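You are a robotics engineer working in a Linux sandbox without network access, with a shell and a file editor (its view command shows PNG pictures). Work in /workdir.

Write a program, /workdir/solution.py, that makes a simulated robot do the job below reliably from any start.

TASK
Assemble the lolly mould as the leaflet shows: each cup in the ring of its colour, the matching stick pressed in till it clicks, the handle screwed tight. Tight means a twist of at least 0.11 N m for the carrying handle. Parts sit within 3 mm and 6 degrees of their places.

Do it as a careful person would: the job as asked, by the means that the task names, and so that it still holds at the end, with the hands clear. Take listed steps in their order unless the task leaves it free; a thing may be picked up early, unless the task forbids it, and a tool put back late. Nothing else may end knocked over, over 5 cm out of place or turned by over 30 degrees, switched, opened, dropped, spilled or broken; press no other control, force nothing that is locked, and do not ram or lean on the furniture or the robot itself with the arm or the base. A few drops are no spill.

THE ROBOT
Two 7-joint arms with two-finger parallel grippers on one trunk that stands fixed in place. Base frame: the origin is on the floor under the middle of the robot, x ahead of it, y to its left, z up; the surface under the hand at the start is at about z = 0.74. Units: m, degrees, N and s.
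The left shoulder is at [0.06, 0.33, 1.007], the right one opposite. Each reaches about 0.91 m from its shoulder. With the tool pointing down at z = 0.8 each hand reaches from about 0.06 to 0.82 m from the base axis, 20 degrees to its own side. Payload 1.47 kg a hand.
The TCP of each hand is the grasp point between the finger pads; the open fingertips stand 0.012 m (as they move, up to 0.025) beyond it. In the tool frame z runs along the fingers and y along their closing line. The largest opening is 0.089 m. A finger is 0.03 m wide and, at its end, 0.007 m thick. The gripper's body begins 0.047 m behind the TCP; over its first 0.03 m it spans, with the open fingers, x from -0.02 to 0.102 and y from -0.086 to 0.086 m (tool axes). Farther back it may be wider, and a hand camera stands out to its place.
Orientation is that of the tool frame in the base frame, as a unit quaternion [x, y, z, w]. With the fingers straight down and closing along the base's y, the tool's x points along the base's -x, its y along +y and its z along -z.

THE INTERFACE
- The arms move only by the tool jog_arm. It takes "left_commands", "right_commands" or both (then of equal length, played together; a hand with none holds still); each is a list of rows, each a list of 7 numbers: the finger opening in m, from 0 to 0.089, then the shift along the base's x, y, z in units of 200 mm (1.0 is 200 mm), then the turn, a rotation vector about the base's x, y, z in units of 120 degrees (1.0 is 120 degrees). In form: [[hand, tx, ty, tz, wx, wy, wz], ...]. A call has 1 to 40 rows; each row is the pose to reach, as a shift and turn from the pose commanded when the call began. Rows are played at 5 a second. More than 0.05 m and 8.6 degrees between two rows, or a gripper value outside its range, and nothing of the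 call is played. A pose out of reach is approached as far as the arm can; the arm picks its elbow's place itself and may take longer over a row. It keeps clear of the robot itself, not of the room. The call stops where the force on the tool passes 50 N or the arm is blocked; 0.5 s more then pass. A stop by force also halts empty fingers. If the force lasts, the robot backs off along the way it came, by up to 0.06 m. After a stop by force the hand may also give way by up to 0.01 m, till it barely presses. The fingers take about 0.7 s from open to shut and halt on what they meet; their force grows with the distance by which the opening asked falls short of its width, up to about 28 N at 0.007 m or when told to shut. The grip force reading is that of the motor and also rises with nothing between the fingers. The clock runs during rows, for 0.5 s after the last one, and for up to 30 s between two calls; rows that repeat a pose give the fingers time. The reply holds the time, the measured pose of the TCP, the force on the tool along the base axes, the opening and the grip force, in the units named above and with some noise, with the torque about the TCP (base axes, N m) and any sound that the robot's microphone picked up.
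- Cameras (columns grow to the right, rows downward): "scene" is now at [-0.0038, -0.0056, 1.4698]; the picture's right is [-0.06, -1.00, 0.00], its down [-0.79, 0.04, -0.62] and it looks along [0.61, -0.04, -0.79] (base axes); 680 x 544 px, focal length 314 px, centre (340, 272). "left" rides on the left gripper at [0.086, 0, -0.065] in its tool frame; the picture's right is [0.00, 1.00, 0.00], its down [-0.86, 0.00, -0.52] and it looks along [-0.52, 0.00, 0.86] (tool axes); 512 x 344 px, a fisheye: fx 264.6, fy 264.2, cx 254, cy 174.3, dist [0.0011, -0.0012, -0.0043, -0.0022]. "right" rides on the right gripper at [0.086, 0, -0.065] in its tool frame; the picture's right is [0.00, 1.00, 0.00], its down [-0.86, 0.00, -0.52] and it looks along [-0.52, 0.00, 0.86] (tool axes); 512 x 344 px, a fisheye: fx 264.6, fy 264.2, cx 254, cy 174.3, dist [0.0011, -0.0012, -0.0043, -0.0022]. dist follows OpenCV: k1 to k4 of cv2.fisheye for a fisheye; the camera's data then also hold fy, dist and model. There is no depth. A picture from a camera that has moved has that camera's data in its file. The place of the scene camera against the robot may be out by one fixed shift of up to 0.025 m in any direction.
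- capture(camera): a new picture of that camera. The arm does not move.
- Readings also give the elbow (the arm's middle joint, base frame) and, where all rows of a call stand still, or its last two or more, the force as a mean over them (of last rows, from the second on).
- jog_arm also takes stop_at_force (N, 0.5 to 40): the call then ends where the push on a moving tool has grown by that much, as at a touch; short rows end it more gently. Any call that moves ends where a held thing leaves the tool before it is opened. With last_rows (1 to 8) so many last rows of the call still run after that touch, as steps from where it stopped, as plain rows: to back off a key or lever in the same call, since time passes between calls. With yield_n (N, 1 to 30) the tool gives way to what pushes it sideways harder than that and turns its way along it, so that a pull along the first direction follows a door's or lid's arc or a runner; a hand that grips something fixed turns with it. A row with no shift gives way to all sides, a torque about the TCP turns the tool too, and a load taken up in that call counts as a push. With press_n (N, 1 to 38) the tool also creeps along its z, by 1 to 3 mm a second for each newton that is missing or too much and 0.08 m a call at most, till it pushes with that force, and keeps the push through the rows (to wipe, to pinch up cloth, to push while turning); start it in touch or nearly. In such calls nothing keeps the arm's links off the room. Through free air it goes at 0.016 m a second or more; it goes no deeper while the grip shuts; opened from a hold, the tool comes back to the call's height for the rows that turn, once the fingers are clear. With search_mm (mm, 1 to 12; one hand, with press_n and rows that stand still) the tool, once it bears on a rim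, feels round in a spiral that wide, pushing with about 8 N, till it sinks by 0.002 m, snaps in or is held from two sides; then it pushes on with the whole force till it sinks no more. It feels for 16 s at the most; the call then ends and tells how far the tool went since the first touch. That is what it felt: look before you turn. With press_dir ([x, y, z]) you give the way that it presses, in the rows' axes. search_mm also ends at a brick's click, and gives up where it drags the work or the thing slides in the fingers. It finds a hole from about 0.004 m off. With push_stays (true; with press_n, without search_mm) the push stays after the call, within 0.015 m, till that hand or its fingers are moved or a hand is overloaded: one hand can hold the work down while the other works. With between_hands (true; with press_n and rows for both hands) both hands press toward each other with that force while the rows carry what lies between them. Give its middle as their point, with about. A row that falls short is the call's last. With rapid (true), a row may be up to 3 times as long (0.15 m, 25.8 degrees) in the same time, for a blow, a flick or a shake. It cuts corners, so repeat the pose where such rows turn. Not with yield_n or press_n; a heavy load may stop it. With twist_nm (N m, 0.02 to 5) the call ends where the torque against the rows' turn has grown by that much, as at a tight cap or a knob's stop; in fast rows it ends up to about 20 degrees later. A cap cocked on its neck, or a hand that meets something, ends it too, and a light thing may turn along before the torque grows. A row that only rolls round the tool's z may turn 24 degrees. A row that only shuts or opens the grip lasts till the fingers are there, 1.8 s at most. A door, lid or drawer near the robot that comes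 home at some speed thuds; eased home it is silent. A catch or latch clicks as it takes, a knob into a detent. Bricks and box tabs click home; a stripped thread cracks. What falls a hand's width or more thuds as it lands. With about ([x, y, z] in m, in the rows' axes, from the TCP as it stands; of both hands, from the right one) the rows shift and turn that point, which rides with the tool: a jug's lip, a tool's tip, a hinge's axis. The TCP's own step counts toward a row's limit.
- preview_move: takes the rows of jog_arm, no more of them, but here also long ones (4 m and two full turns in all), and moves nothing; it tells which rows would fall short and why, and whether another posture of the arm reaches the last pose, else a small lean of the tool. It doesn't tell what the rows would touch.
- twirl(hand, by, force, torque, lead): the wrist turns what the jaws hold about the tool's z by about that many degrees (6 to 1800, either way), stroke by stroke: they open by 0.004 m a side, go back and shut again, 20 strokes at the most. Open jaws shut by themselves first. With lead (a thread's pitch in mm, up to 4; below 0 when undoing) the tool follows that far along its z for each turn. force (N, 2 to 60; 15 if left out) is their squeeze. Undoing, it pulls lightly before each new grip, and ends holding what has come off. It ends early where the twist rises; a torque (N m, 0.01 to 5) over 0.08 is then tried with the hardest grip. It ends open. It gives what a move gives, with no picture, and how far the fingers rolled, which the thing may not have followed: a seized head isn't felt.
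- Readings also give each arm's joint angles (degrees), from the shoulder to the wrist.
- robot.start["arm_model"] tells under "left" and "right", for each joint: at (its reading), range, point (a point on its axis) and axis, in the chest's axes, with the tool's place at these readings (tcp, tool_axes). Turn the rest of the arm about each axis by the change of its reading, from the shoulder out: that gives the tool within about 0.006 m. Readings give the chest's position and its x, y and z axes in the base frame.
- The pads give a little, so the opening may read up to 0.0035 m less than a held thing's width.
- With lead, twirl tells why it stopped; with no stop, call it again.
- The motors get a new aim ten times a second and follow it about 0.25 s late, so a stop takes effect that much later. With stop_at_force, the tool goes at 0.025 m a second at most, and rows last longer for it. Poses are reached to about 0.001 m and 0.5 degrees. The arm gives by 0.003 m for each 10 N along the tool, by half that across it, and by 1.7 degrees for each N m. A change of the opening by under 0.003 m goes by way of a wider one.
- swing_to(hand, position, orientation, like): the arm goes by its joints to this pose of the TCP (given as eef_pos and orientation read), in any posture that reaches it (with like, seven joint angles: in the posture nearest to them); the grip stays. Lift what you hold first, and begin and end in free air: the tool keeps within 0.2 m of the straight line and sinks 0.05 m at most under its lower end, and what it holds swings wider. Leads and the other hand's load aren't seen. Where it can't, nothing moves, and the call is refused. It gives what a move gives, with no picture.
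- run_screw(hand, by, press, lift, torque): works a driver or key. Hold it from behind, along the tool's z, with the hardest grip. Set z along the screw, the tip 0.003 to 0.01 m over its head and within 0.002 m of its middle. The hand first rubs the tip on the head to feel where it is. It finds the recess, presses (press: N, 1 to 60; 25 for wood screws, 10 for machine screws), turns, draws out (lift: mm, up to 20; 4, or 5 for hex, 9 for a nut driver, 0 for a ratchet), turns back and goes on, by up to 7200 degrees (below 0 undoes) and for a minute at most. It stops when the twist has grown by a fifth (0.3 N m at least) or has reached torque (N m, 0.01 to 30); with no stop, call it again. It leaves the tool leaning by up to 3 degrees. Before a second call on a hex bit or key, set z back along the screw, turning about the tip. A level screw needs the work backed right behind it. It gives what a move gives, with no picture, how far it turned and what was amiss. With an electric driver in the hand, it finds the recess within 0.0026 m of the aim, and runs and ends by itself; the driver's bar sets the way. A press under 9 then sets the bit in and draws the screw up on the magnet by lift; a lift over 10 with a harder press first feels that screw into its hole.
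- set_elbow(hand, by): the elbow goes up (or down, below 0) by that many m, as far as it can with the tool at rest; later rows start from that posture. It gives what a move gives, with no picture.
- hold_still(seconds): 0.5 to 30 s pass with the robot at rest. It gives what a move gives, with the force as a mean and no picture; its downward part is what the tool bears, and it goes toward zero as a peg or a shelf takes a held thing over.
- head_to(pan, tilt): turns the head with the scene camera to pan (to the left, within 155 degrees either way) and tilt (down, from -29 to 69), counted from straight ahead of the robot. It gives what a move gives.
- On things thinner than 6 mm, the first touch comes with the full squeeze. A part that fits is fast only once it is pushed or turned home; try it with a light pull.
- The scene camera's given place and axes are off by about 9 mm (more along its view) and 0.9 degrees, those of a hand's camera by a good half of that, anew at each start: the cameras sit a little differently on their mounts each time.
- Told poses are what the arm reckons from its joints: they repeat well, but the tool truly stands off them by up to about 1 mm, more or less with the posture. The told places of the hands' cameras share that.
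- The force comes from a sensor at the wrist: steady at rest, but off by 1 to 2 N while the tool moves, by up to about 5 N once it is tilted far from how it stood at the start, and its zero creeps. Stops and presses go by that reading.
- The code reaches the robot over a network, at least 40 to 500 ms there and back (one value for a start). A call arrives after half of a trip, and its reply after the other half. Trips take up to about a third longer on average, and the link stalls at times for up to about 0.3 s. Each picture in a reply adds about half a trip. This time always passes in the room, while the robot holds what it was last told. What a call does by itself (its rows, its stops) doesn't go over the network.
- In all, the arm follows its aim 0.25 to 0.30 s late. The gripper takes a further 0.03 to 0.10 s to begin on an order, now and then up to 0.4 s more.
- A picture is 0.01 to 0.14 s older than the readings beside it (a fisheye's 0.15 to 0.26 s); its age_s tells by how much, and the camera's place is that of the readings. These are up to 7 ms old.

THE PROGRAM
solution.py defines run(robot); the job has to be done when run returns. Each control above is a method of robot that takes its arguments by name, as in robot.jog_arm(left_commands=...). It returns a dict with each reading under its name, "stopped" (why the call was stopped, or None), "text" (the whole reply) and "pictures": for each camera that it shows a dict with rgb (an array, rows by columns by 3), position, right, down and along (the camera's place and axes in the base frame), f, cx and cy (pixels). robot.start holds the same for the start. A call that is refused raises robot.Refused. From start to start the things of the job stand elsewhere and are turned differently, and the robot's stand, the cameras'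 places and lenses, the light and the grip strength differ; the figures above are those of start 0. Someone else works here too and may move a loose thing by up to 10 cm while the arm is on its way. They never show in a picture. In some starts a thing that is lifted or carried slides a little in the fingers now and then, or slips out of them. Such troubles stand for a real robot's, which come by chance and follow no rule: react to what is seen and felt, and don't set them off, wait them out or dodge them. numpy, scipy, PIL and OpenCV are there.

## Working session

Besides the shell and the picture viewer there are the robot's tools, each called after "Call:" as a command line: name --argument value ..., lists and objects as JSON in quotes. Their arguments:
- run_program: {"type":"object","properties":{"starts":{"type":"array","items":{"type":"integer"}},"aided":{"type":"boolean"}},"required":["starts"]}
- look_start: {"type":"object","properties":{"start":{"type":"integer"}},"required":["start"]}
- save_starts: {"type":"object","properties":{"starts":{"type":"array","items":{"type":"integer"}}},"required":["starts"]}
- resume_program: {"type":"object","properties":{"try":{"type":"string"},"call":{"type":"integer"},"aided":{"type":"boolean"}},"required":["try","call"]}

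Start 0 reads:
clock: 0.0
left_eef_pos: [0.3812, 0.0891, 1.065]
left_orientation: [0.0, 1.0, 0.0, 0.0]
left_wrist_force: [0.0, 0.0, 0.0]
left_wrist_torque: [0.0, 0.0, 0.0]
left_finger_gap: 0.0888
left_gripper_force: 0.0
left_joint angles: [49.7, -15.4, -11.1, 116.5, -3.0, 78.7, -140.4]
left_elbow: [0.0491, 0.3579, 1.3029]
right_eef_pos: [0.4033, -0.2271, 1.0447]
right_orientation: [0.0, 1.0, 0.0, 0.001]
right_wrist_force: [0.0, 0.0, 0.0]
right_wrist_torque: [0.0, 0.0, 0.0]
right_finger_gap: 0.0888
right_gripper_force: 0.0
right_joint angles: [77.2, -37.5, -45.4, 125.8, -25.9, 83.3, -138.4]
right_elbow: [0.063, -0.484, 1.2618]
chest position: [-0.0002, 0.0001, 1.0069]
chest axes: [[1.0, 0.0004, 0.0], [-0.0004, 1.0, 0.0], [0.0, 0.0, 1.0]]
head pan, tilt: [-3.3, 52.0]
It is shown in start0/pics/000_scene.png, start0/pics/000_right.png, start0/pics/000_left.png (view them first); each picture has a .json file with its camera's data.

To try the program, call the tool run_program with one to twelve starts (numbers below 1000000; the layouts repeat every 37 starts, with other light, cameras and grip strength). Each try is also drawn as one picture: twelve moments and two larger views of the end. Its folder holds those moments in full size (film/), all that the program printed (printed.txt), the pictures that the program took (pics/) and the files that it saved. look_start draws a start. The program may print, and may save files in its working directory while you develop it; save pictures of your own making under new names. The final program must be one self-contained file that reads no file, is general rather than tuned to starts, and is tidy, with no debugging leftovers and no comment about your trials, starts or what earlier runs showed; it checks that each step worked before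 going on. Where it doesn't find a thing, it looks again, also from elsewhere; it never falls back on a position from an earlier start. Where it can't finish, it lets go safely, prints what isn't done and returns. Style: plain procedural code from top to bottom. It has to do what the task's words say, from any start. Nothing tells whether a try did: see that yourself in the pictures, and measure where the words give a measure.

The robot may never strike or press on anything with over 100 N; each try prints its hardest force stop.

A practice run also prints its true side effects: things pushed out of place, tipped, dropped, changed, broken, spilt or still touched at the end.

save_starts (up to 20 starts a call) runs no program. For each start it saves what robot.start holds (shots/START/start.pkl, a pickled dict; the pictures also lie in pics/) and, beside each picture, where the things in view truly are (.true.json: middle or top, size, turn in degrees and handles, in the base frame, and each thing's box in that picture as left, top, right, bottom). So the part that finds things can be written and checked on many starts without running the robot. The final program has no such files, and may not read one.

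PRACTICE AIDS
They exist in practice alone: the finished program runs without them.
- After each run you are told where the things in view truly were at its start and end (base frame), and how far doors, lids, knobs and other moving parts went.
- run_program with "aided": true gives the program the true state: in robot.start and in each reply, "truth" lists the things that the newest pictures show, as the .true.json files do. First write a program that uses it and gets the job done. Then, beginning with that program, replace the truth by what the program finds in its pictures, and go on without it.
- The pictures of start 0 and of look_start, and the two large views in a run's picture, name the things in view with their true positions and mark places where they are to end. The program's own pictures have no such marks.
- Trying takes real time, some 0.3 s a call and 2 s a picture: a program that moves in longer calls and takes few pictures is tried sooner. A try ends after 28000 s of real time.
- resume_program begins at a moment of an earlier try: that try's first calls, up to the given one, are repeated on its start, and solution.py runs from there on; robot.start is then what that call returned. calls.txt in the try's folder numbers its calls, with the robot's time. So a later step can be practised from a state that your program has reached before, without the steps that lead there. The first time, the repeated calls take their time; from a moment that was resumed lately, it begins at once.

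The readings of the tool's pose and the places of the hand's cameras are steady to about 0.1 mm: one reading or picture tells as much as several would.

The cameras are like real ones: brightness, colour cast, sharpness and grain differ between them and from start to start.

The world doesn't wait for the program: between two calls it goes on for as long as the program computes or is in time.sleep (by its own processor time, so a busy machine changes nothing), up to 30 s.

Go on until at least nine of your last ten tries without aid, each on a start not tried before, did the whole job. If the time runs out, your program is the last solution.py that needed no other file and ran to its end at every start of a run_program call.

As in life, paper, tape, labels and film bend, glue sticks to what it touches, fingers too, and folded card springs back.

```bash
cd /workdir; ls -laR . | head -60; nproc; free -g; python3 -c "import numpy, scipy, cv2, PIL, sys; print(sys.version, numpy.__version__, scipy.__version__, cv2.__version__)"
```

```text
.:
total 16
drwxr-xr-x  4 agent agent 4096 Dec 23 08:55 .
drwxr-xr-x 22 root  root  4096 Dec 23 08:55 ..
drwxr-xr-x  2 agent agent 4096 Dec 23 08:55 pics
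drwxr-xr-x  3 agent agent 4096 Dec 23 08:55 start0

./pics:
total 8
drwxr-xr-x 2 agent agent 4096 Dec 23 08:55 .
drwxr-xr-x 4 agent agent 4096 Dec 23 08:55 ..

./start0:
total 12
drwxr-xr-x 3 agent agent 4096 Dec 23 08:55 .
drwxr-xr-x 4 agent agent 4096 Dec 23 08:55 ..
drwxr-xr-x 2 agent agent 4096 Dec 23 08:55 pics

./start0/pics:
total 996
drwxr-xr-x 2 agent agent   4096 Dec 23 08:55 .
drwxr-xr-x 3 agent agent   4096 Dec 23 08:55 ..
-rw-r--r-- 1 agent agent    268 Jan  1  1970 000_left.json
-rw-r--r-- 1 agent agent 278314 Jan  1  1970 000_left.png
-rw-r--r-- 1 agent agent    276 Jan  1  1970 000_right.json
-rw-r--r-- 1 agent agent 277504 Jan  1  1970 000_right.png
-rw-r--r-- 1 agent agent    198 Jan  1  1970 000_scene.json
-rw-r--r-- 1 agent agent 441106 Jan  1  1970 000_scene.png
2
               total        used        free      shared  buff/cache   available
Mem:               3           0           3           0           0           3
Swap:              0           0           0
3.13.15 (main, Aug  5 2026, 12:25:43) [GCC 15.3.0] 2.3.5 1.16.1 4.12.0
```

View /workdir/start0/pics/000_scene.png

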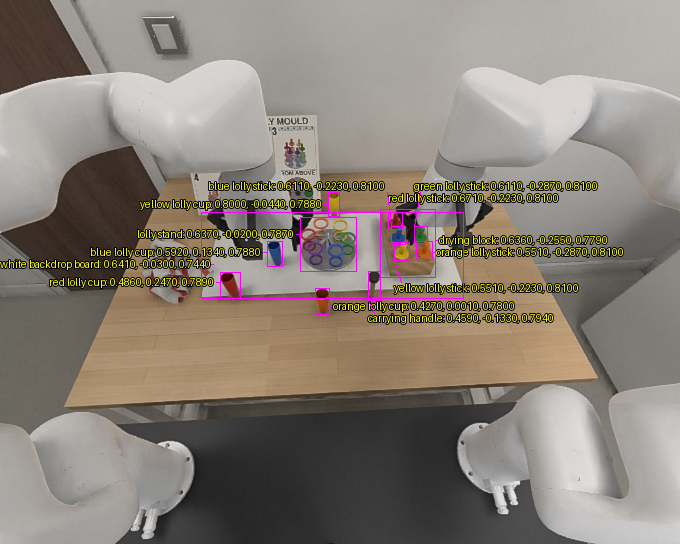

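View /workdir/start0/pics/000_right.png

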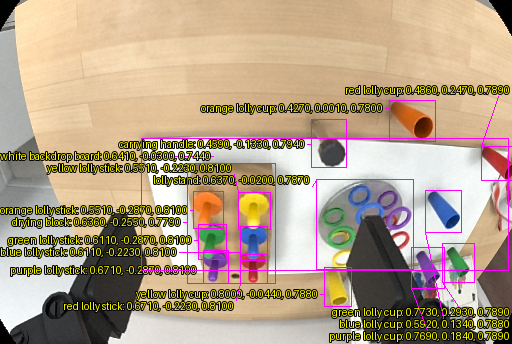

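View /workdir/start0/pics/000_left.png

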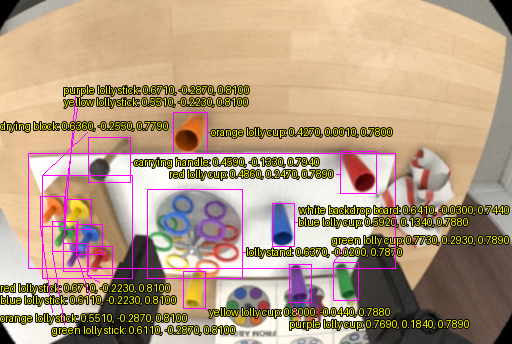

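Call:
save_starts --starts '[0,1,2,3,4,5,6,7,8,9,10,11]'

```text
shots/0: start.pkl, pics/000_scene.true.json, pics/000_right.true.json, pics/000_left.true.json
shots/1: start.pkl, pics/000_scene.true.json, pics/000_right.true.json, pics/000_left.true.json
shots/2: start.pkl, pics/000_scene.true.json, pics/000_right.true.json, pics/000_left.true.json
shots/3: start.pkl, pics/000_scene.true.json, pics/000_right.true.json, pics/000_left.true.json
shots/4: start.pkl, pics/000_scene.true.json, pics/000_right.true.json, pics/000_left.true.json
shots/5: start.pkl, pics/000_scene.true.json, pics/000_right.true.json, pics/000_left.true.json
shots/6: start.pkl, pics/000_scene.true.json, pics/000_right.true.json, pics/000_left.true.json
shots/7: start.pkl, pics/000_scene.true.json, pics/000_right.true.json, pics/000_left.true.json
shots/8: start.pkl, pics/000_scene.true.json, pics/000_right.true.json, pics/000_left.true.json
shots/9: start.pkl, pics/000_scene.true.json, pics/000_right.true.json, pics/000_left.true.json
shots/10: start.pkl, pics/000_scene.true.json, pics/000_right.true.json, pics/000_left.true.json
shots/11: start.pkl, pics/000_scene.true.json, pics/000_right.true.json, pics/000_left.true.json
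```

```bash
cd /workdir; cat start0/pics/*.json; ls -R shots | head -40
```

```text
{"position": [0.2938, 0.0887, 1.1297], "right": [-0.0005, 1.0, 0.0], "down": [0.857, 0.0004, 0.5154], "along": [0.5154, 0.0003, -0.857], "f": 264.6, "cx": 254.0, "cy": 174.3, "fy": 264.2, "dist": [0.0011, -0.0012, -0.0043, -0.0022], "model": "fisheye", "age_s": 0.186}{"position": [0.3158, -0.2275, 1.1096], "right": [-0.0007, 1.0, -0.0006], "down": [0.8564, 0.0009, 0.5163], "along": [0.5163, -0.0001, -0.8564], "f": 264.6, "cx": 254.0, "cy": 174.3, "fy": 264.2, "dist": [0.0011, -0.0012, -0.0043, -0.0022], "model": "fisheye", "age_s": 0.202}{"position": [-0.0038, -0.0056, 1.4698], "right": [-0.0568, -0.9984, 0.0], "down": [-0.7865, 0.0448, -0.616], "along": [0.615, -0.035, -0.7878], "f": 313.8, "cx": 340.0, "cy": 272.0, "age_s": 0.021}shots:
0
1
10
11
2
3
4
5
6
7
8
9

shots/0:
pics
start.pkl

shots/0/pics:
000_left.json
000_left.png
000_left.true.json
000_right.json
000_right.png
000_right.true.json
000_scene.json
000_scene.png
000_scene.true.json

shots/1:
pics
start.pkl

shots/1/pics:
000_left.json
000_left.png
000_left.true.json
000_right.json
000_right.png
000_right.true.json
```

```bash
cd /workdir; cat shots/0/pics/000_scene.true.json; echo; cat shots/0/pics/000_right.true.json | head -c 6000; python3 -c "
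import pickle
d=pickle.load(open('shots/0/start.pkl','rb'))
for k,v in d.items():
    if k=='pictures':
        for c,p in v.items(): print(c,{a:(b if a!='rgb' else b.shape) for a,b in p.items()})
    else: print(k,repr(v))
"
```

```text
{"time_s": 0.0, "things": [{"name": "lolly stand", "centre": [0.637, -0.02, 0.787], "size": [0.17, 0.17, 0.077], "yaw": -100.0, "tilt": 0, "foot_top_z": [0.748, 0.825], "box": [300, 217, 356, 271]}, {"name": "red lolly cup", "centre": [0.486, 0.247, 0.789], "size": [0.036, 0.036, 0.08], "yaw": -132.0, "tilt": 0, "foot_top_z": [0.749, 0.829], "box": [220, 272, 240, 298]}, {"name": "orange lolly cup", "centre": [0.427, 0.001, 0.78], "size": [0.036, 0.036, 0.08], "yaw": -90.0, "tilt": 0, "foot_top_z": [0.74, 0.82], "box": [315, 288, 329, 314]}, {"name": "yellow lolly cup", "centre": [0.8, -0.044, 0.788], "size": [0.036, 0.036, 0.08], "yaw": 45.0, "tilt": 0, "foot_top_z": [0.748, 0.828], "box": [328, 192, 339, 216]}, {"name": "green lolly cup", "centre": [0.773, 0.293, 0.789], "size": [0.036, 0.036, 0.08], "yaw": 101.0, "tilt": 0, "foot_top_z": [0.749, 0.829]}, {"name": "blue lolly cup", "centre": [0.592, 0.134, 0.788], "size": [0.036, 0.036, 0.08], "yaw": -69.0, "tilt": 0, "foot_top_z": [0.748, 0.829], "box": [267, 241, 282, 266]}, {"name": "purple lolly cup", "centre": [0.769, 0.184, 0.789], "size": [0.036, 0.036, 0.08], "yaw": 110.0, "tilt": 0, "foot_top_z": [0.749, 0.829]}, {"name": "red lolly stick", "centre": [0.671, -0.223, 0.81], "size": [0.042, 0.042, 0.102], "yaw": -90.0, "tilt": 0, "foot_top_z": [0.759, 0.861], "box": [388, 212, 402, 229]}, {"name": "orange lolly stick", "centre": [0.551, -0.287, 0.81], "size": [0.042, 0.042, 0.102], "yaw": -90.0, "tilt": 0, "foot_top_z": [0.759, 0.861], "box": [416, 241, 432, 259]}, {"name": "yellow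 lolly stick", "centre": [0.551, -0.223, 0.81], "size": [0.042, 0.042, 0.102], "yaw": -90.0, "tilt": 0, "foot_top_z": [0.759, 0.861], "box": [394, 242, 409, 260]}, {"name": "green lolly stick", "centre": [0.611, -0.287, 0.81], "size": [0.042, 0.042, 0.102], "yaw": -90.0, "tilt": 0, "foot_top_z": [0.759, 0.861], "box": [414, 226, 427, 243]}, {"name": "blue lolly stick", "centre": [0.611, -0.223, 0.81], "size": [0.042, 0.042, 0.102], "yaw": -90.0, "tilt": 0, "foot_top_z": [0.759, 0.861], "box": [391, 226, 405, 244]}, {"name": "purple lolly stick", "centre": [0.671, -0.287, 0.81], "size": [0.042, 0.042, 0.102], "yaw": -90.0, "tilt": 0, "foot_top_z": [0.759, 0.861]}, {"name": "carrying handle", "centre": [0.459, -0.133, 0.794], "size": [0.03, 0.03, 0.108], "yaw": -175.0, "tilt": 0, "foot_top_z": [0.74, 0.848], "box": [368, 271, 380, 300]}, {"name": "drying block", "centre": [0.636, -0.255, 0.779], "size": [0.12, 0.224, 0.062], "yaw": -90.0, "tilt": 0, "foot_top_z": [0.748, 0.81], "box": [380, 209, 435, 277]}, {"name": "white backdrop board", "centre": [0.641, -0.03, 0.744], "size": [0.74, 0.32, 0.008], "yaw": -90.0, "tilt": 0, "foot_top_z": [0.74, 0.749], "box": [201, 212, 463, 298]}]}
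{"time_s": 0.0, "things": [{"name": "lolly stand", "centre": [0.637, -0.02, 0.787], "size": [0.17, 0.17, 0.077], "yaw": -100.0, "tilt": 0, "foot_top_z": [0.748, 0.825], "box": [316, 179, 413, 269]}, {"name": "red lolly cup", "centre": [0.486, 0.247, 0.789], "size": [0.036, 0.036, 0.08], "yaw": -132.0, "tilt": 0, "foot_top_z": [0.749, 0.829], "box": [481, 146, 515, 180]}, {"name": "orange lolly cup", "centre": [0.427, 0.001, 0.78], "size": [0.036, 0.036, 0.08], "yaw": -90.0, "tilt": 0, "foot_top_z": [0.74, 0.82], "box": [389, 100, 435, 141]}, {"name": "yellow lolly cup", "centre": [0.8, -0.044, 0.788], "size": [0.036, 0.036, 0.08], "yaw": 45.0, "tilt": 0, "foot_top_z": [0.748, 0.828], "box": [324, 267, 351, 306]}, {"name": "green lolly cup", "centre": [0.773, 0.293, 0.789], "size": [0.036, 0.036, 0.08], "yaw": 101.0, "tilt": 0, "foot_top_z": [0.749, 0.829], "box": [442, 243, 474, 282]}, {"name": "blue lolly cup", "centre": [0.592, 0.134, 0.788], "size": [0.036, 0.036, 0.08], "yaw": -69.0, "tilt": 0, "foot_top_z": [0.748, 0.829], "box": [425, 190, 461, 232]}, {"name": "purple lolly cup", "centre": [0.769, 0.184, 0.789], "size": [0.036, 0.036, 0.08], "yaw": 110.0, "tilt": 0, "foot_top_z": [0.749, 0.829], "box": [411, 247, 444, 288]}, {"name": "red lolly stick", "centre": [0.671, -0.223, 0.81], "size": [0.042, 0.042, 0.102], "yaw": -90.0, "tilt": 0, "foot_top_z": [0.759, 0.861], "box": [240, 254, 267, 283]}, {"name": "orange lolly stick", "centre": [0.551, -0.287, 0.81], "size": [0.042, 0.042, 0.102], "yaw": -90.0, "tilt": 0, "foot_top_z": [0.759, 0.861], "box": [193, 191, 223, 228]}, {"name": "yellow lolly stick", "centre": [0.551, -0.223, 0.81], "size": [0.042, 0.042, 0.102], "yaw": -90.0, "tilt": 0, "foot_top_z": [0.759, 0.861], "box": [238, 192, 270, 229]}, {"name": "green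 lolly stick", "centre": [0.611, -0.287, 0.81], "size": [0.042, 0.042, 0.102], "yaw": -90.0, "tilt": 0, "foot_top_z": [0.759, 0.861], "box": [198, 224, 226, 259]}, {"name": "blue lolly stick", "centre": [0.611, -0.223, 0.81], "size": [0.042, 0.042, 0.102], "yaw": -90.0, "tilt": 0, "foot_top_z": [0.759, 0.861], "box": [240, 226, 267, 260]}, {"name": "purple lolly stick", "centre": [0.671, -0.287, 0.81], "size": [0.042, 0.042, 0.102], "yaw": -90.0, "tilt": 0, "foot_top_z": [0.759, 0.861], "box": [203, 250, 228, 283]}, {"name": "carrying handle", "centre": [0.459, -0.133, 0.794], "size": [0.03, 0.03, 0.108], "yaw": -175.0, "tilt": 0, "foot_top_z": [0.74, 0.848], "box": [311, 119, 346, 167]}, {"name": "drying block", "centre": [0.636, -0.255, 0.779], "size": [0.12, 0.224, 0.062], "yaw": -90.0, "tilt": 0, "foot_top_z": [0.748, 0.81], "box": [187, 163, 275, 283]}, {"name": "white backdrop board", "centre": [0.641, -0.03, 0.744], "size": [0.74, 0.32, 0.008], "yaw": -90.0, "tilt": 0, "foot_top_z": [0.74, 0.749], "box": [141, 138, 508, 270]}]}stopped None
text 'clock: 0.0\nleft_eef_pos: [0.3812, 0.0891, 1.065]\nleft_orientation: [0.0, 1.0, 0.0, 0.0]\nleft_wrist_force: [0.0, 0.0, 0.0]\nleft_wrist_torque: [0.0, 0.0, 0.0]\nleft_finger_gap: 0.0888\nleft_gripper_force: 0.0\nleft_joint angles: [49.7, -15.4, -11.1, 116.5, -3.0, 78.7, -140.4]\nleft_elbow: [0.0491, 0.3579, 1.3029]\nright_eef_pos: [0.4033, -0.2271, 1.0447]\nright_orientation: [0.0, 1.0, 0.0, 0.001]\nright_wrist_force: [0.0, 0.0, 0.0]\nright_wrist_torque: [0.0, 0.0, 0.0]\nright_finger_gap: 0.0888\nright_gripper_force: 0.0\nright_joint angles: [77.2, -37.5, -45.4, 125.8, -25.9, 83.3, -138.4]\nright_elbow: [0.063, -0.484, 1.2618]\nchest position: [-0.0002, 0.0001, 1.0069]\nchest axes: [[1.0, 0.0004, 0.0], [-0.0004, 1.0, 0.0],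 [0.0, 0.0, 1.0]]\nhead pan, tilt: [-3.3, 52.0]'
clock 0.0
left_eef_pos [0.3812, 0.0891, 1.065]
left_orientation [0.0, 1.0, 0.0, 0.0]
left_wrist_force [0.0, 0.0, 0.0]
left_wrist_torque [0.0, 0.0, 0.0]
left_finger_gap 0.0888
left_gripper_force 0.0
left_joint angles [49.7, -15.4, -11.1, 116.5, -3.0, 78.7, -140.4]
left_elbow [0.0491, 0.3579, 1.3029]
right_eef_pos [0.4033, -0.2271, 1.0447]
right_orientation [0.0, 1.0, 0.0, 0.001]
right_wrist_force [0.0, 0.0, 0.0]
right_wrist_torque [0.0, 0.0, 0.0]
right_finger_gap 0.0888
right_gripper_force 0.0
right_joint angles [77.2, -37.5, -45.4, 125.8, -25.9, 83.3, -138.4]
right_elbow [0.063, -0.484, 1.2618]
chest position [-0.0002, 0.0001, 1.0069]
chest axes [[1.0, 0.0004, 0.0], [-0.0004, 1.0, 0.0], [0.0, 0.0, 1.0]]
head pan, tilt [-3.3, 52.0]
scene {'position': array([-0.0038, -0.0056,  1.4698]), 'right': array([-0.0568, -0.9984,  0.    ]), 'down': array([-0.7865,  0.0448, -0.616 ]), 'along': array([ 0.615 , -0.035 , -0.7878]), 'f': 313.8, 'cx': 340.0, 'cy': 272.0, 'age_s': 0.021, 'rgb': (544, 680, 3)}
right {'position': array([ 0.3158, -0.2275,  1.1096]), 'right': array([-7.e-04,  1.e+00, -6.e-04]), 'down': array([0.8564, 0.0009, 0.5163]), 'along': array([ 5.163e-01, -1.000e-04, -8.564e-01]), 'f': 264.6, 'cx': 254.0, 'cy': 174.3, 'fy': 264.2, 'dist': array([ 0.0011, -0.0012, -0.0043, -0.0022]), 'model': 'fisheye', 'age_s': 0.202, 'rgb': (344, 512, 3)}
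left {'position': array([0.2938, 0.0887, 1.1297]), 'right': array([-5.e-04,  1.e+00,  0.e+00]), 'down': array([8.570e-01, 4.000e-04, 5.154e-01]), 'along': array([ 5.154e-01,  3.000e-04, -8.570e-01]), 'f': 264.6, 'cx': 254.0, 'cy': 174.3, 'fy': 264.2, 'dist': array([ 0.0011, -0.0012, -0.0043, -0.0022]), 'model': 'fisheye', 'age_s': 0.186, 'rgb': (344, 512, 3)}
arm_model {'left': {'at': [49.72, -15.42, -11.11, 116.47, -3.02, 78.68, -140.4], 'range': [[-175.0, 175.0], [-116.0, 118.0], [-175.0, 175.0], [-3.0, 181.0], [-175.0, 175.0], [-95.0, 178.0], [-175.0, 175.0]], 'point': [[0.06, 0.33, 0.0], [0.06, 0.33, 0.0], [0.0096, 0.3894, 0.2825], [0.0495, 0.3581, 0.2962], [0.3226, 0.1375, 0.3048], [0.3226, 0.1375, 0.3048], [0.3811, 0.0891, 0.2078]], 'axis': [[0.0, 0.0, -1.0], [0.7629, 0.6466, 0.0], [0.1719, -0.2028, -0.964], [0.6285, 0.7761, -0.0512], [-0.7556, 0.6249, 0.1963], [0.6374, 0.7706, 0.0004], [-0.0003, -0.0003, 1.0]], 'slides': [False, False, False, False, False, False, False], 'tcp': [0.3812, 0.0891, 0.058], 'tool_axes': [[-1.0, -0.0001, -0.0003], [-0.0001, 1.0, 0.0003], [0.0003, 0.0003, -1.0]]}, 'right': {'at': [77.17, -37.51, -45.35, 125.75, -25.92, 83.3, -138.38], 'range': [[-175.0, 175.0], [-116.0, 118.0], [-175.0, 175.0], [-3.0, 181.0], [-175.0, 175.0], [-95.0, 178.0], [-175.0, 175.0]], 'point': [[0.06, -0.33, 0.0], [0.06, -0.33, 0.0], [0.0204, -0.504, 0.2324], [0.0633, -0.4837, 0.2549], [0.3461, -0.2776, 0.2843], [0.3461, -0.2776, 0.2843], [0.403, -0.2272, 0.1874]], 'axis': [[0.0, 0.0, 1.0], [-0.975, 0.222, 0.0], [-0.1352, -0.5937, 0.7932], [-0.5599, 0.7063, 0.4332], [0.7424, 0.6598, -0.1162], [-0.6644, 0.7474, -0.001], [0.001, -0.0004, -1.0]], 'slides': [False, False, False, False, False, False, False], 'tcp': [0.4031, -0.2272, 0.0376], 'tool_axes': [[-1.0, -0.0003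, -0.001], [-0.0003, 1.0, -0.0004], [0.001, -0.0004, -1.0]]}}
```

```bash
cd /workdir; mkdir -p v; python3 -c "
from PIL import Image
im=Image.open('shots/0/pics/000_scene.png').crop((140,100,500,330)).resize((1440,920),Image.LANCZOS); im.save('v/a.png')
im=Image.open('shots/0/pics/000_left.png').resize((1536,1032),Image.LANCZOS); im.save('v/b.png')
im=Image.open('shots/0/pics/000_right.png').resize((1536,1032),Image.LANCZOS); im.save('v/c.png')
"
```

```text
(no output)
```

View /workdir/v/a.png

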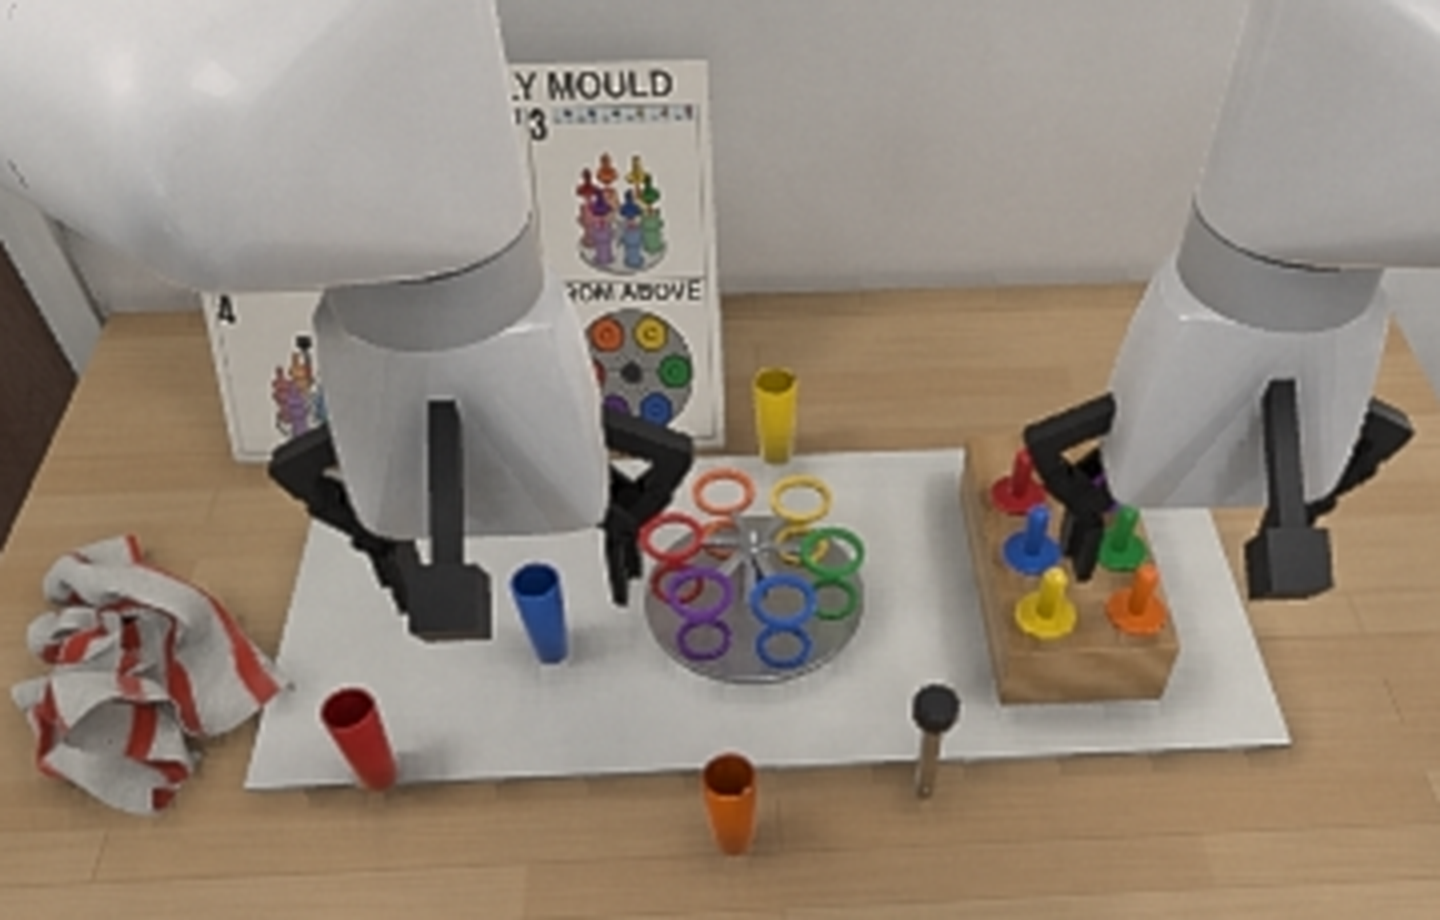

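View /workdir/v/c.png

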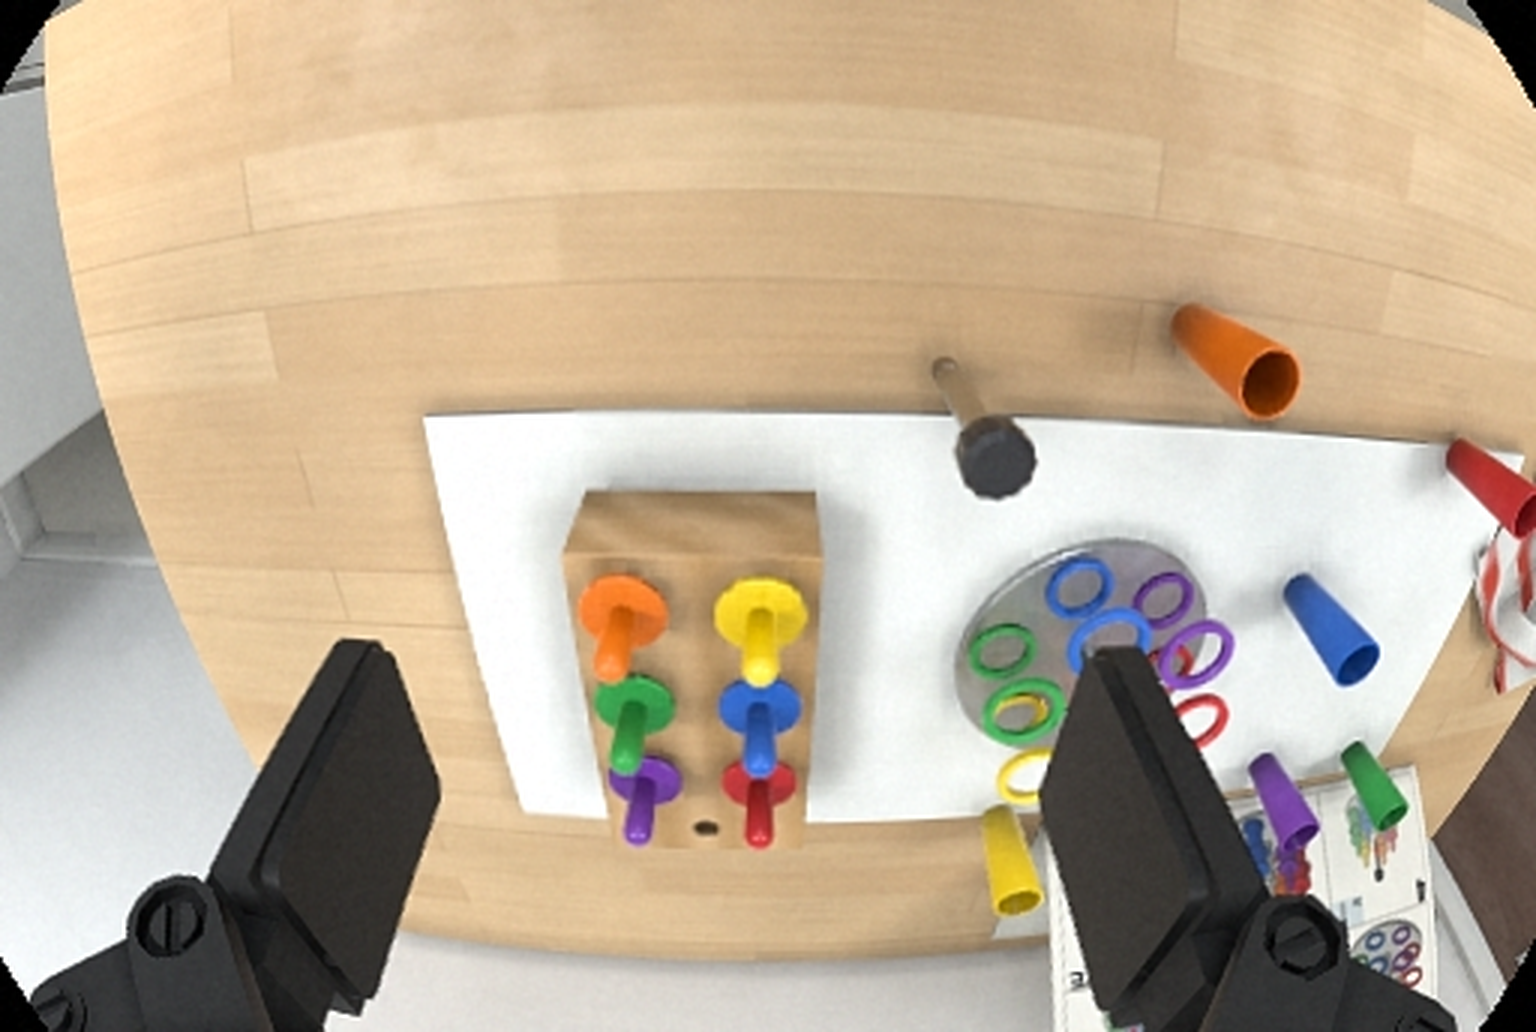

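Call:
save_starts --starts '[12,13,14,15,16,17,18,19,20,21,22,23,24]'

```text
shots/12: start.pkl, pics/000_scene.true.json, pics/000_right.true.json, pics/000_left.true.json
shots/13: start.pkl, pics/000_scene.true.json, pics/000_right.true.json, pics/000_left.true.json
shots/14: start.pkl, pics/000_scene.true.json, pics/000_right.true.json, pics/000_left.true.json
shots/15: start.pkl, pics/000_scene.true.json, pics/000_right.true.json, pics/000_left.true.json
shots/16: start.pkl, pics/000_scene.true.json, pics/000_right.true.json, pics/000_left.true.json
shots/17: start.pkl, pics/000_scene.true.json, pics/000_right.true.json, pics/000_left.true.json
shots/18: start.pkl, pics/000_scene.true.json, pics/000_right.true.json, pics/000_left.true.json
shots/19: start.pkl, pics/000_scene.true.json, pics/000_right.true.json, pics/000_left.true.json
shots/20: start.pkl, pics/000_scene.true.json, pics/000_right.true.json, pics/000_left.true.json
shots/21: start.pkl, pics/000_scene.true.json, pics/000_right.true.json, pics/000_left.true.json
shots/22: start.pkl, pics/000_scene.true.json, pics/000_right.true.json, pics/000_left.true.json
shots/23: start.pkl, pics/000_scene.true.json, pics/000_right.true.json, pics/000_left.true.json
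shots/24: start.pkl, pics/000_scene.true.json, pics/000_right.true.json, pics/000_left.true.json
```

```bash
cd /workdir; python3 -c "
from PIL import Image
ims=[Image.open(f'shots/{i}/pics/000_scene.png').crop((120,90,560,350)).resize((660,390),Image.LANCZOS) for i in range(12)]
W=Image.new('RGB',(660*3,390*4))
for i,im in enumerate(ims): W.paste(im,((i%3)*660,(i//3)*390))
W.save('v/a.png')
"
```

```text
(no output)
```

View /workdir/v/a.png

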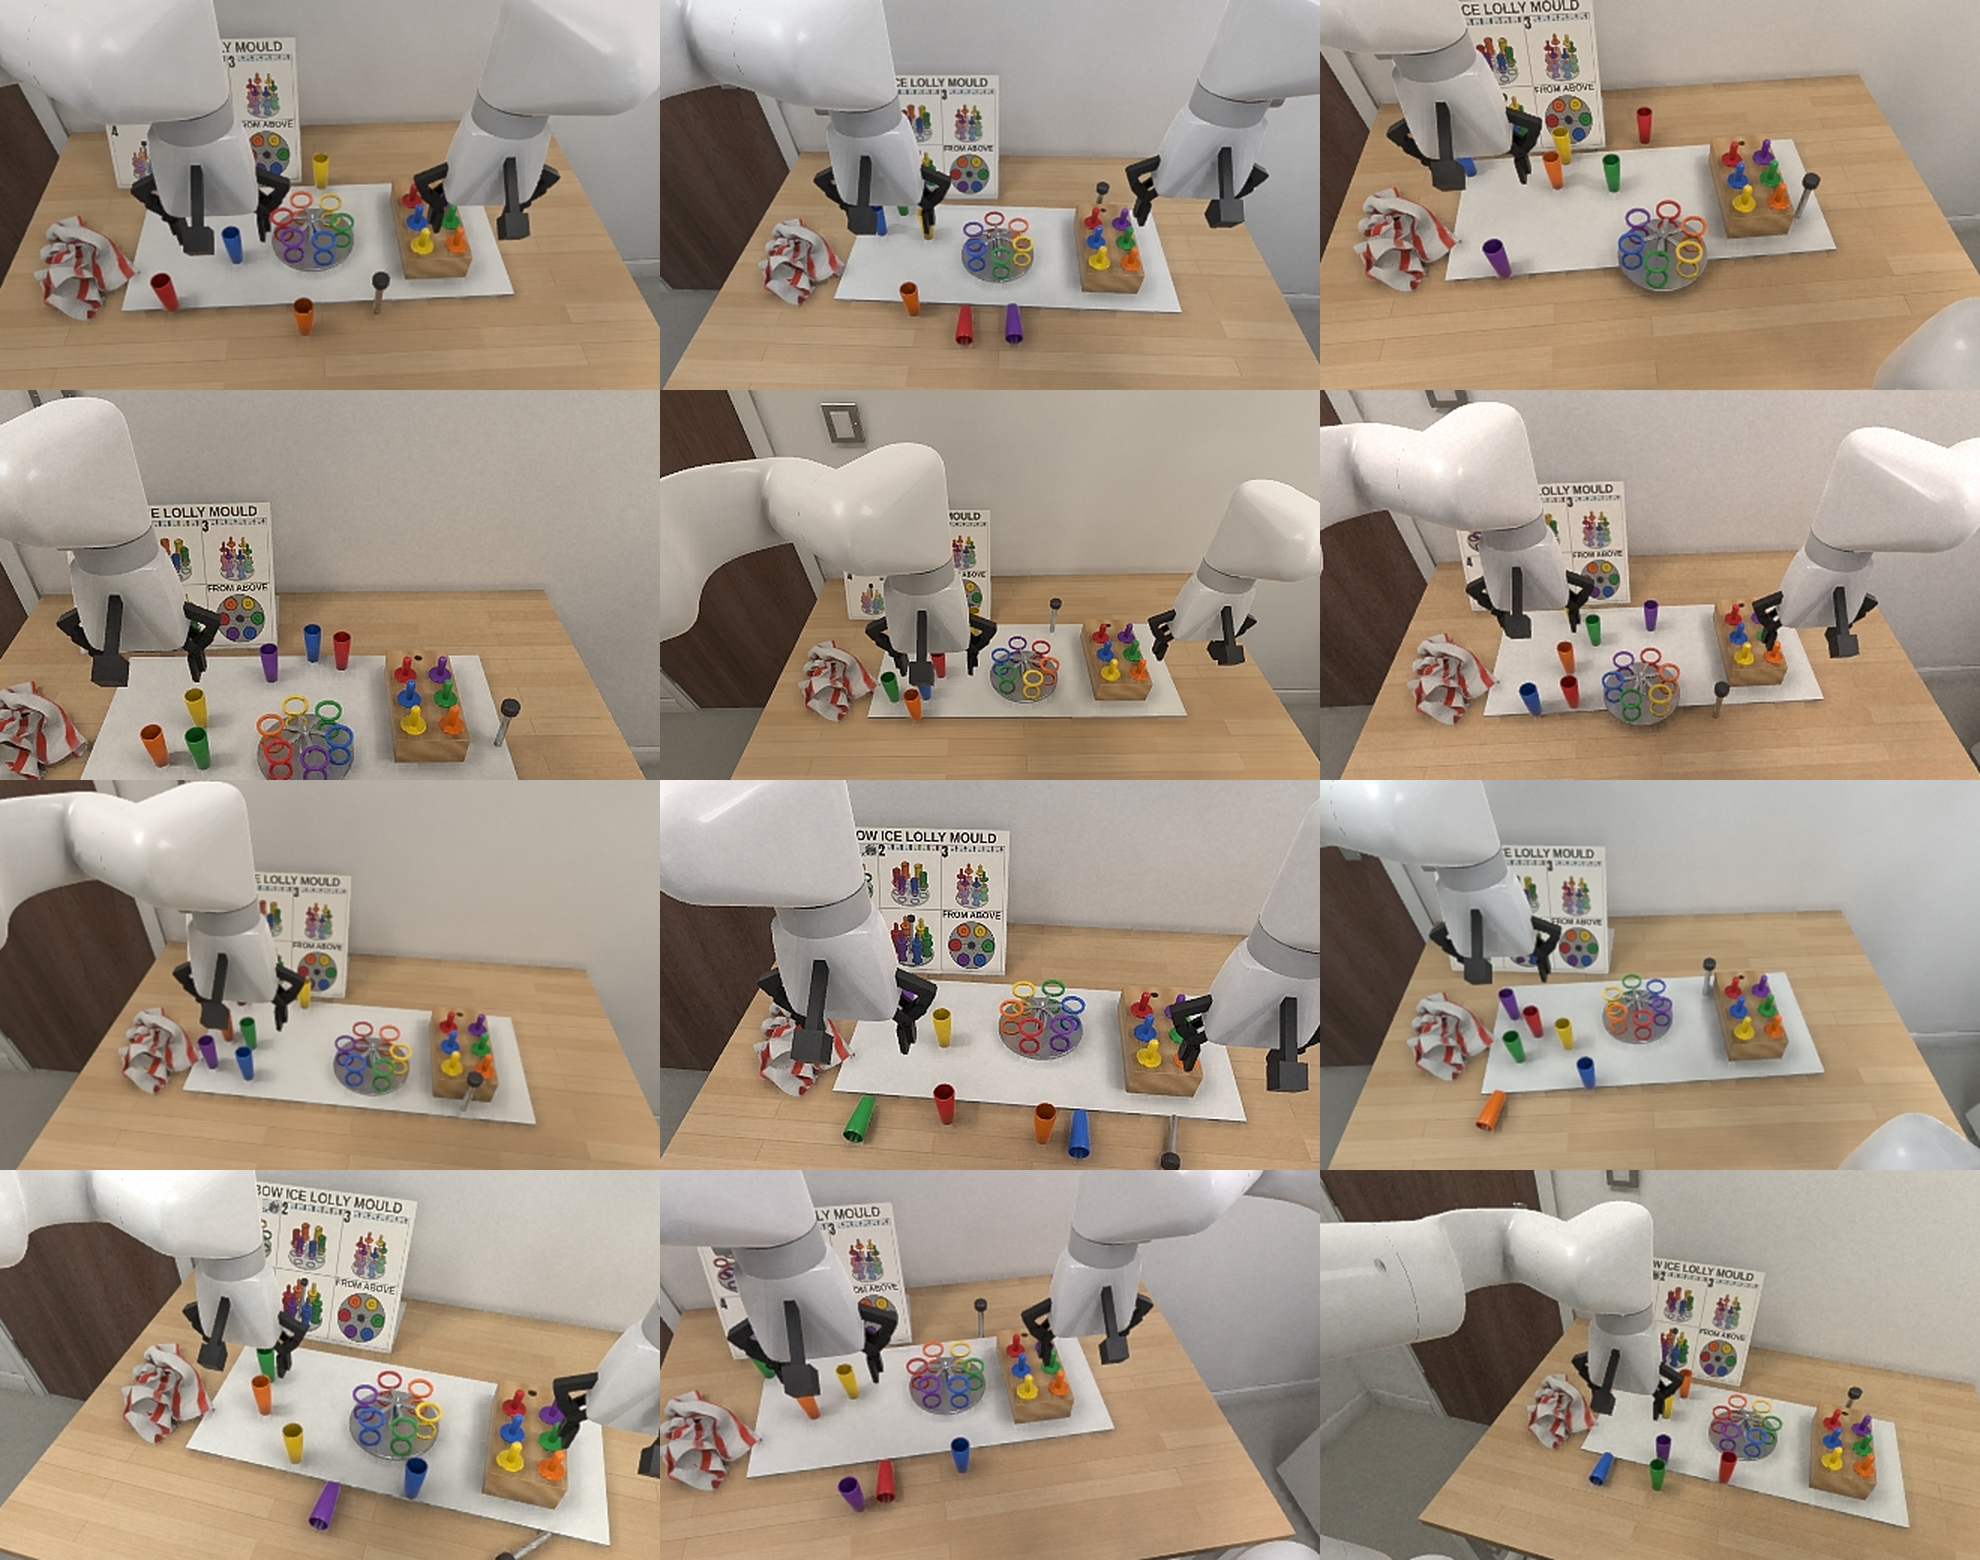

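```bash
cd /workdir; cat > tab.py <<'E'
import json,sys,pickle
for i in range(25):
    T={}
    for c in ('scene','left','right'):
        for t in json.load(open(f'shots/{i}/pics/000_{c}.true.json'))['things']: T[t['name']]=t
    d=pickle.load(open(f'shots/{i}/start.pkl','rb'))
    print('==',i,'L',d['left_eef_pos'],'R',d['right_eef_pos'],d['chest position'],d['head pan, tilt'])
    for n,t in T.items():
        if 'stick' in n and 'red' not in n: continue
        print('   ',n[:14].ljust(14),t['centre'],t['yaw'],t['tilt'],t['foot_top_z'], t['size'] if t['tilt'] or 'stand' in n else '', {k:v for k,v in t.items() if k not in('name','centre','size','yaw','tilt','foot_top_z','box')} or '')
E
python3 tab.py | head -170
```

```text
== 0 L [0.3812, 0.0891, 1.065] R [0.4033, -0.2271, 1.0447] [-0.0002, 0.0001, 1.0069] [-3.3, 52.0]
    lolly stand    [0.637, -0.02, 0.787] -100.0 0 [0.748, 0.825] [0.17, 0.17, 0.077] 
    red lolly cup  [0.486, 0.247, 0.789] -132.0 0 [0.749, 0.829]  
    orange lolly c [0.427, 0.001, 0.78] -90.0 0 [0.74, 0.82]  
    yellow lolly c [0.8, -0.044, 0.788] 45.0 0 [0.748, 0.828]  
    green lolly cu [0.773, 0.293, 0.789] 101.0 0 [0.749, 0.829]  
    blue lolly cup [0.592, 0.134, 0.788] -69.0 0 [0.748, 0.829]  
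    purple lolly c [0.769, 0.184, 0.789] 110.0 0 [0.749, 0.829]  
    red lolly stic [0.671, -0.223, 0.81] -90.0 0 [0.759, 0.861]  
    carrying handl [0.459, -0.133, 0.794] -175.0 0 [0.74, 0.848]  
    drying block   [0.636, -0.255, 0.779] -90.0 0 [0.748, 0.81]  
    white backdrop [0.641, -0.03, 0.744] -90.0 0 [0.74, 0.749]  
== 1 L [0.4306, 0.1699, 1.0723] R [0.4466, -0.2197, 1.0811] [-0.0, 0.0001, 1.0071] [2.4, 49.5]
    lolly stand    [0.672, 0.027, 0.786] -171.0 0 [0.748, 0.825] [0.17, 0.17, 0.077] 
    red lolly cup  [0.473, 0.088, 0.755] 104.0 87 [0.731, 0.78] [0.036, 0.036, 0.08] 
    orange lolly c [0.509, 0.2, 0.78] -6.0 0 [0.74, 0.82]  
    yellow lolly c [0.728, 0.197, 0.788] -90.0 0 [0.748, 0.828]  
    green lolly cu [0.813, 0.273, 0.788] -95.0 0 [0.748, 0.828]  
    blue lolly cup [0.738, 0.314, 0.788] -91.0 0 [0.748, 0.828]  
    purple lolly c [0.479, -0.01, 0.756] 96.0 87 [0.728, 0.784] [0.036, 0.036, 0.08] 
    red lolly stic [0.715, -0.189, 0.81] -91.0 0 [0.759, 0.861]  
    carrying handl [0.805, -0.218, 0.802] -177.0 0 [0.748, 0.856]  
    drying block   [0.679, -0.22, 0.779] -91.0 0 [0.748, 0.81]  
    white backdrop [0.687, 0.005, 0.744] -91.0 0 [0.74, 0.748]  
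== 2 L [0.4296, 0.173, 1.0483] R [0.3302, -0.6261, 1.0505] [-0.0, 0.0, 1.007] [-5.5, 55.4]
    lolly stand    [0.499, -0.065, 0.787] 164.0 0 [0.748, 0.825] [0.17, 0.17, 0.077] 
    red lolly cup  [0.837, -0.061, 0.78] -63.0 0 [0.74, 0.82]  
    orange lolly c [0.703, 0.137, 0.788] -84.0 0 [0.748, 0.829]  
    yellow lolly c [0.777, 0.12, 0.788] 66.0 0 [0.748, 0.828]  
    green lolly cu [0.683, 0.018, 0.788] -141.0 0 [0.748, 0.828]  
    blue lolly cup [0.76, 0.326, 0.789] -123.0 0 [0.749, 0.829]  
    purple lolly c [0.487, 0.231, 0.789] 150.0 0 [0.749, 0.829]  
    red lolly stic [0.671, -0.223, 0.81] -90.0 0 [0.759, 0.861]  
    carrying handl [0.568, -0.347, 0.802] -55.0 0 [0.748, 0.856]  
    white backdrop [0.641, -0.03, 0.744] -90.0 0 [0.74, 0.749]  Traceback (most recent call last):
  File "/workdir/tab.py", line 10, in <module>
    print('   ',n[:14].ljust(14),t['centre'],t['yaw'],t['tilt'],t['foot_top_z'], t['size'] if t['tilt'] or 'stand' in n else '', {k:v for k,v in t.items() if k not in('name','centre','size','yaw','tilt','foot_top_z','box')} or '')
                                             ~^^^^^^^
KeyError: 'yaw'
```

```bash
cd /workdir; python3 tab.py | tail -n +171
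```

```text
Traceback (most recent call last):
  File "/workdir/tab.py", line 10, in <module>
    print('   ',n[:14].ljust(14),t['centre'],t['yaw'],t['tilt'],t['foot_top_z'], t['size'] if t['tilt'] or 'stand' in n else '', {k:v for k,v in t.items() if k not in('name','centre','size','yaw','tilt','foot_top_z','box')} or '')
                                             ~^^^^^^^
KeyError: 'yaw'
```

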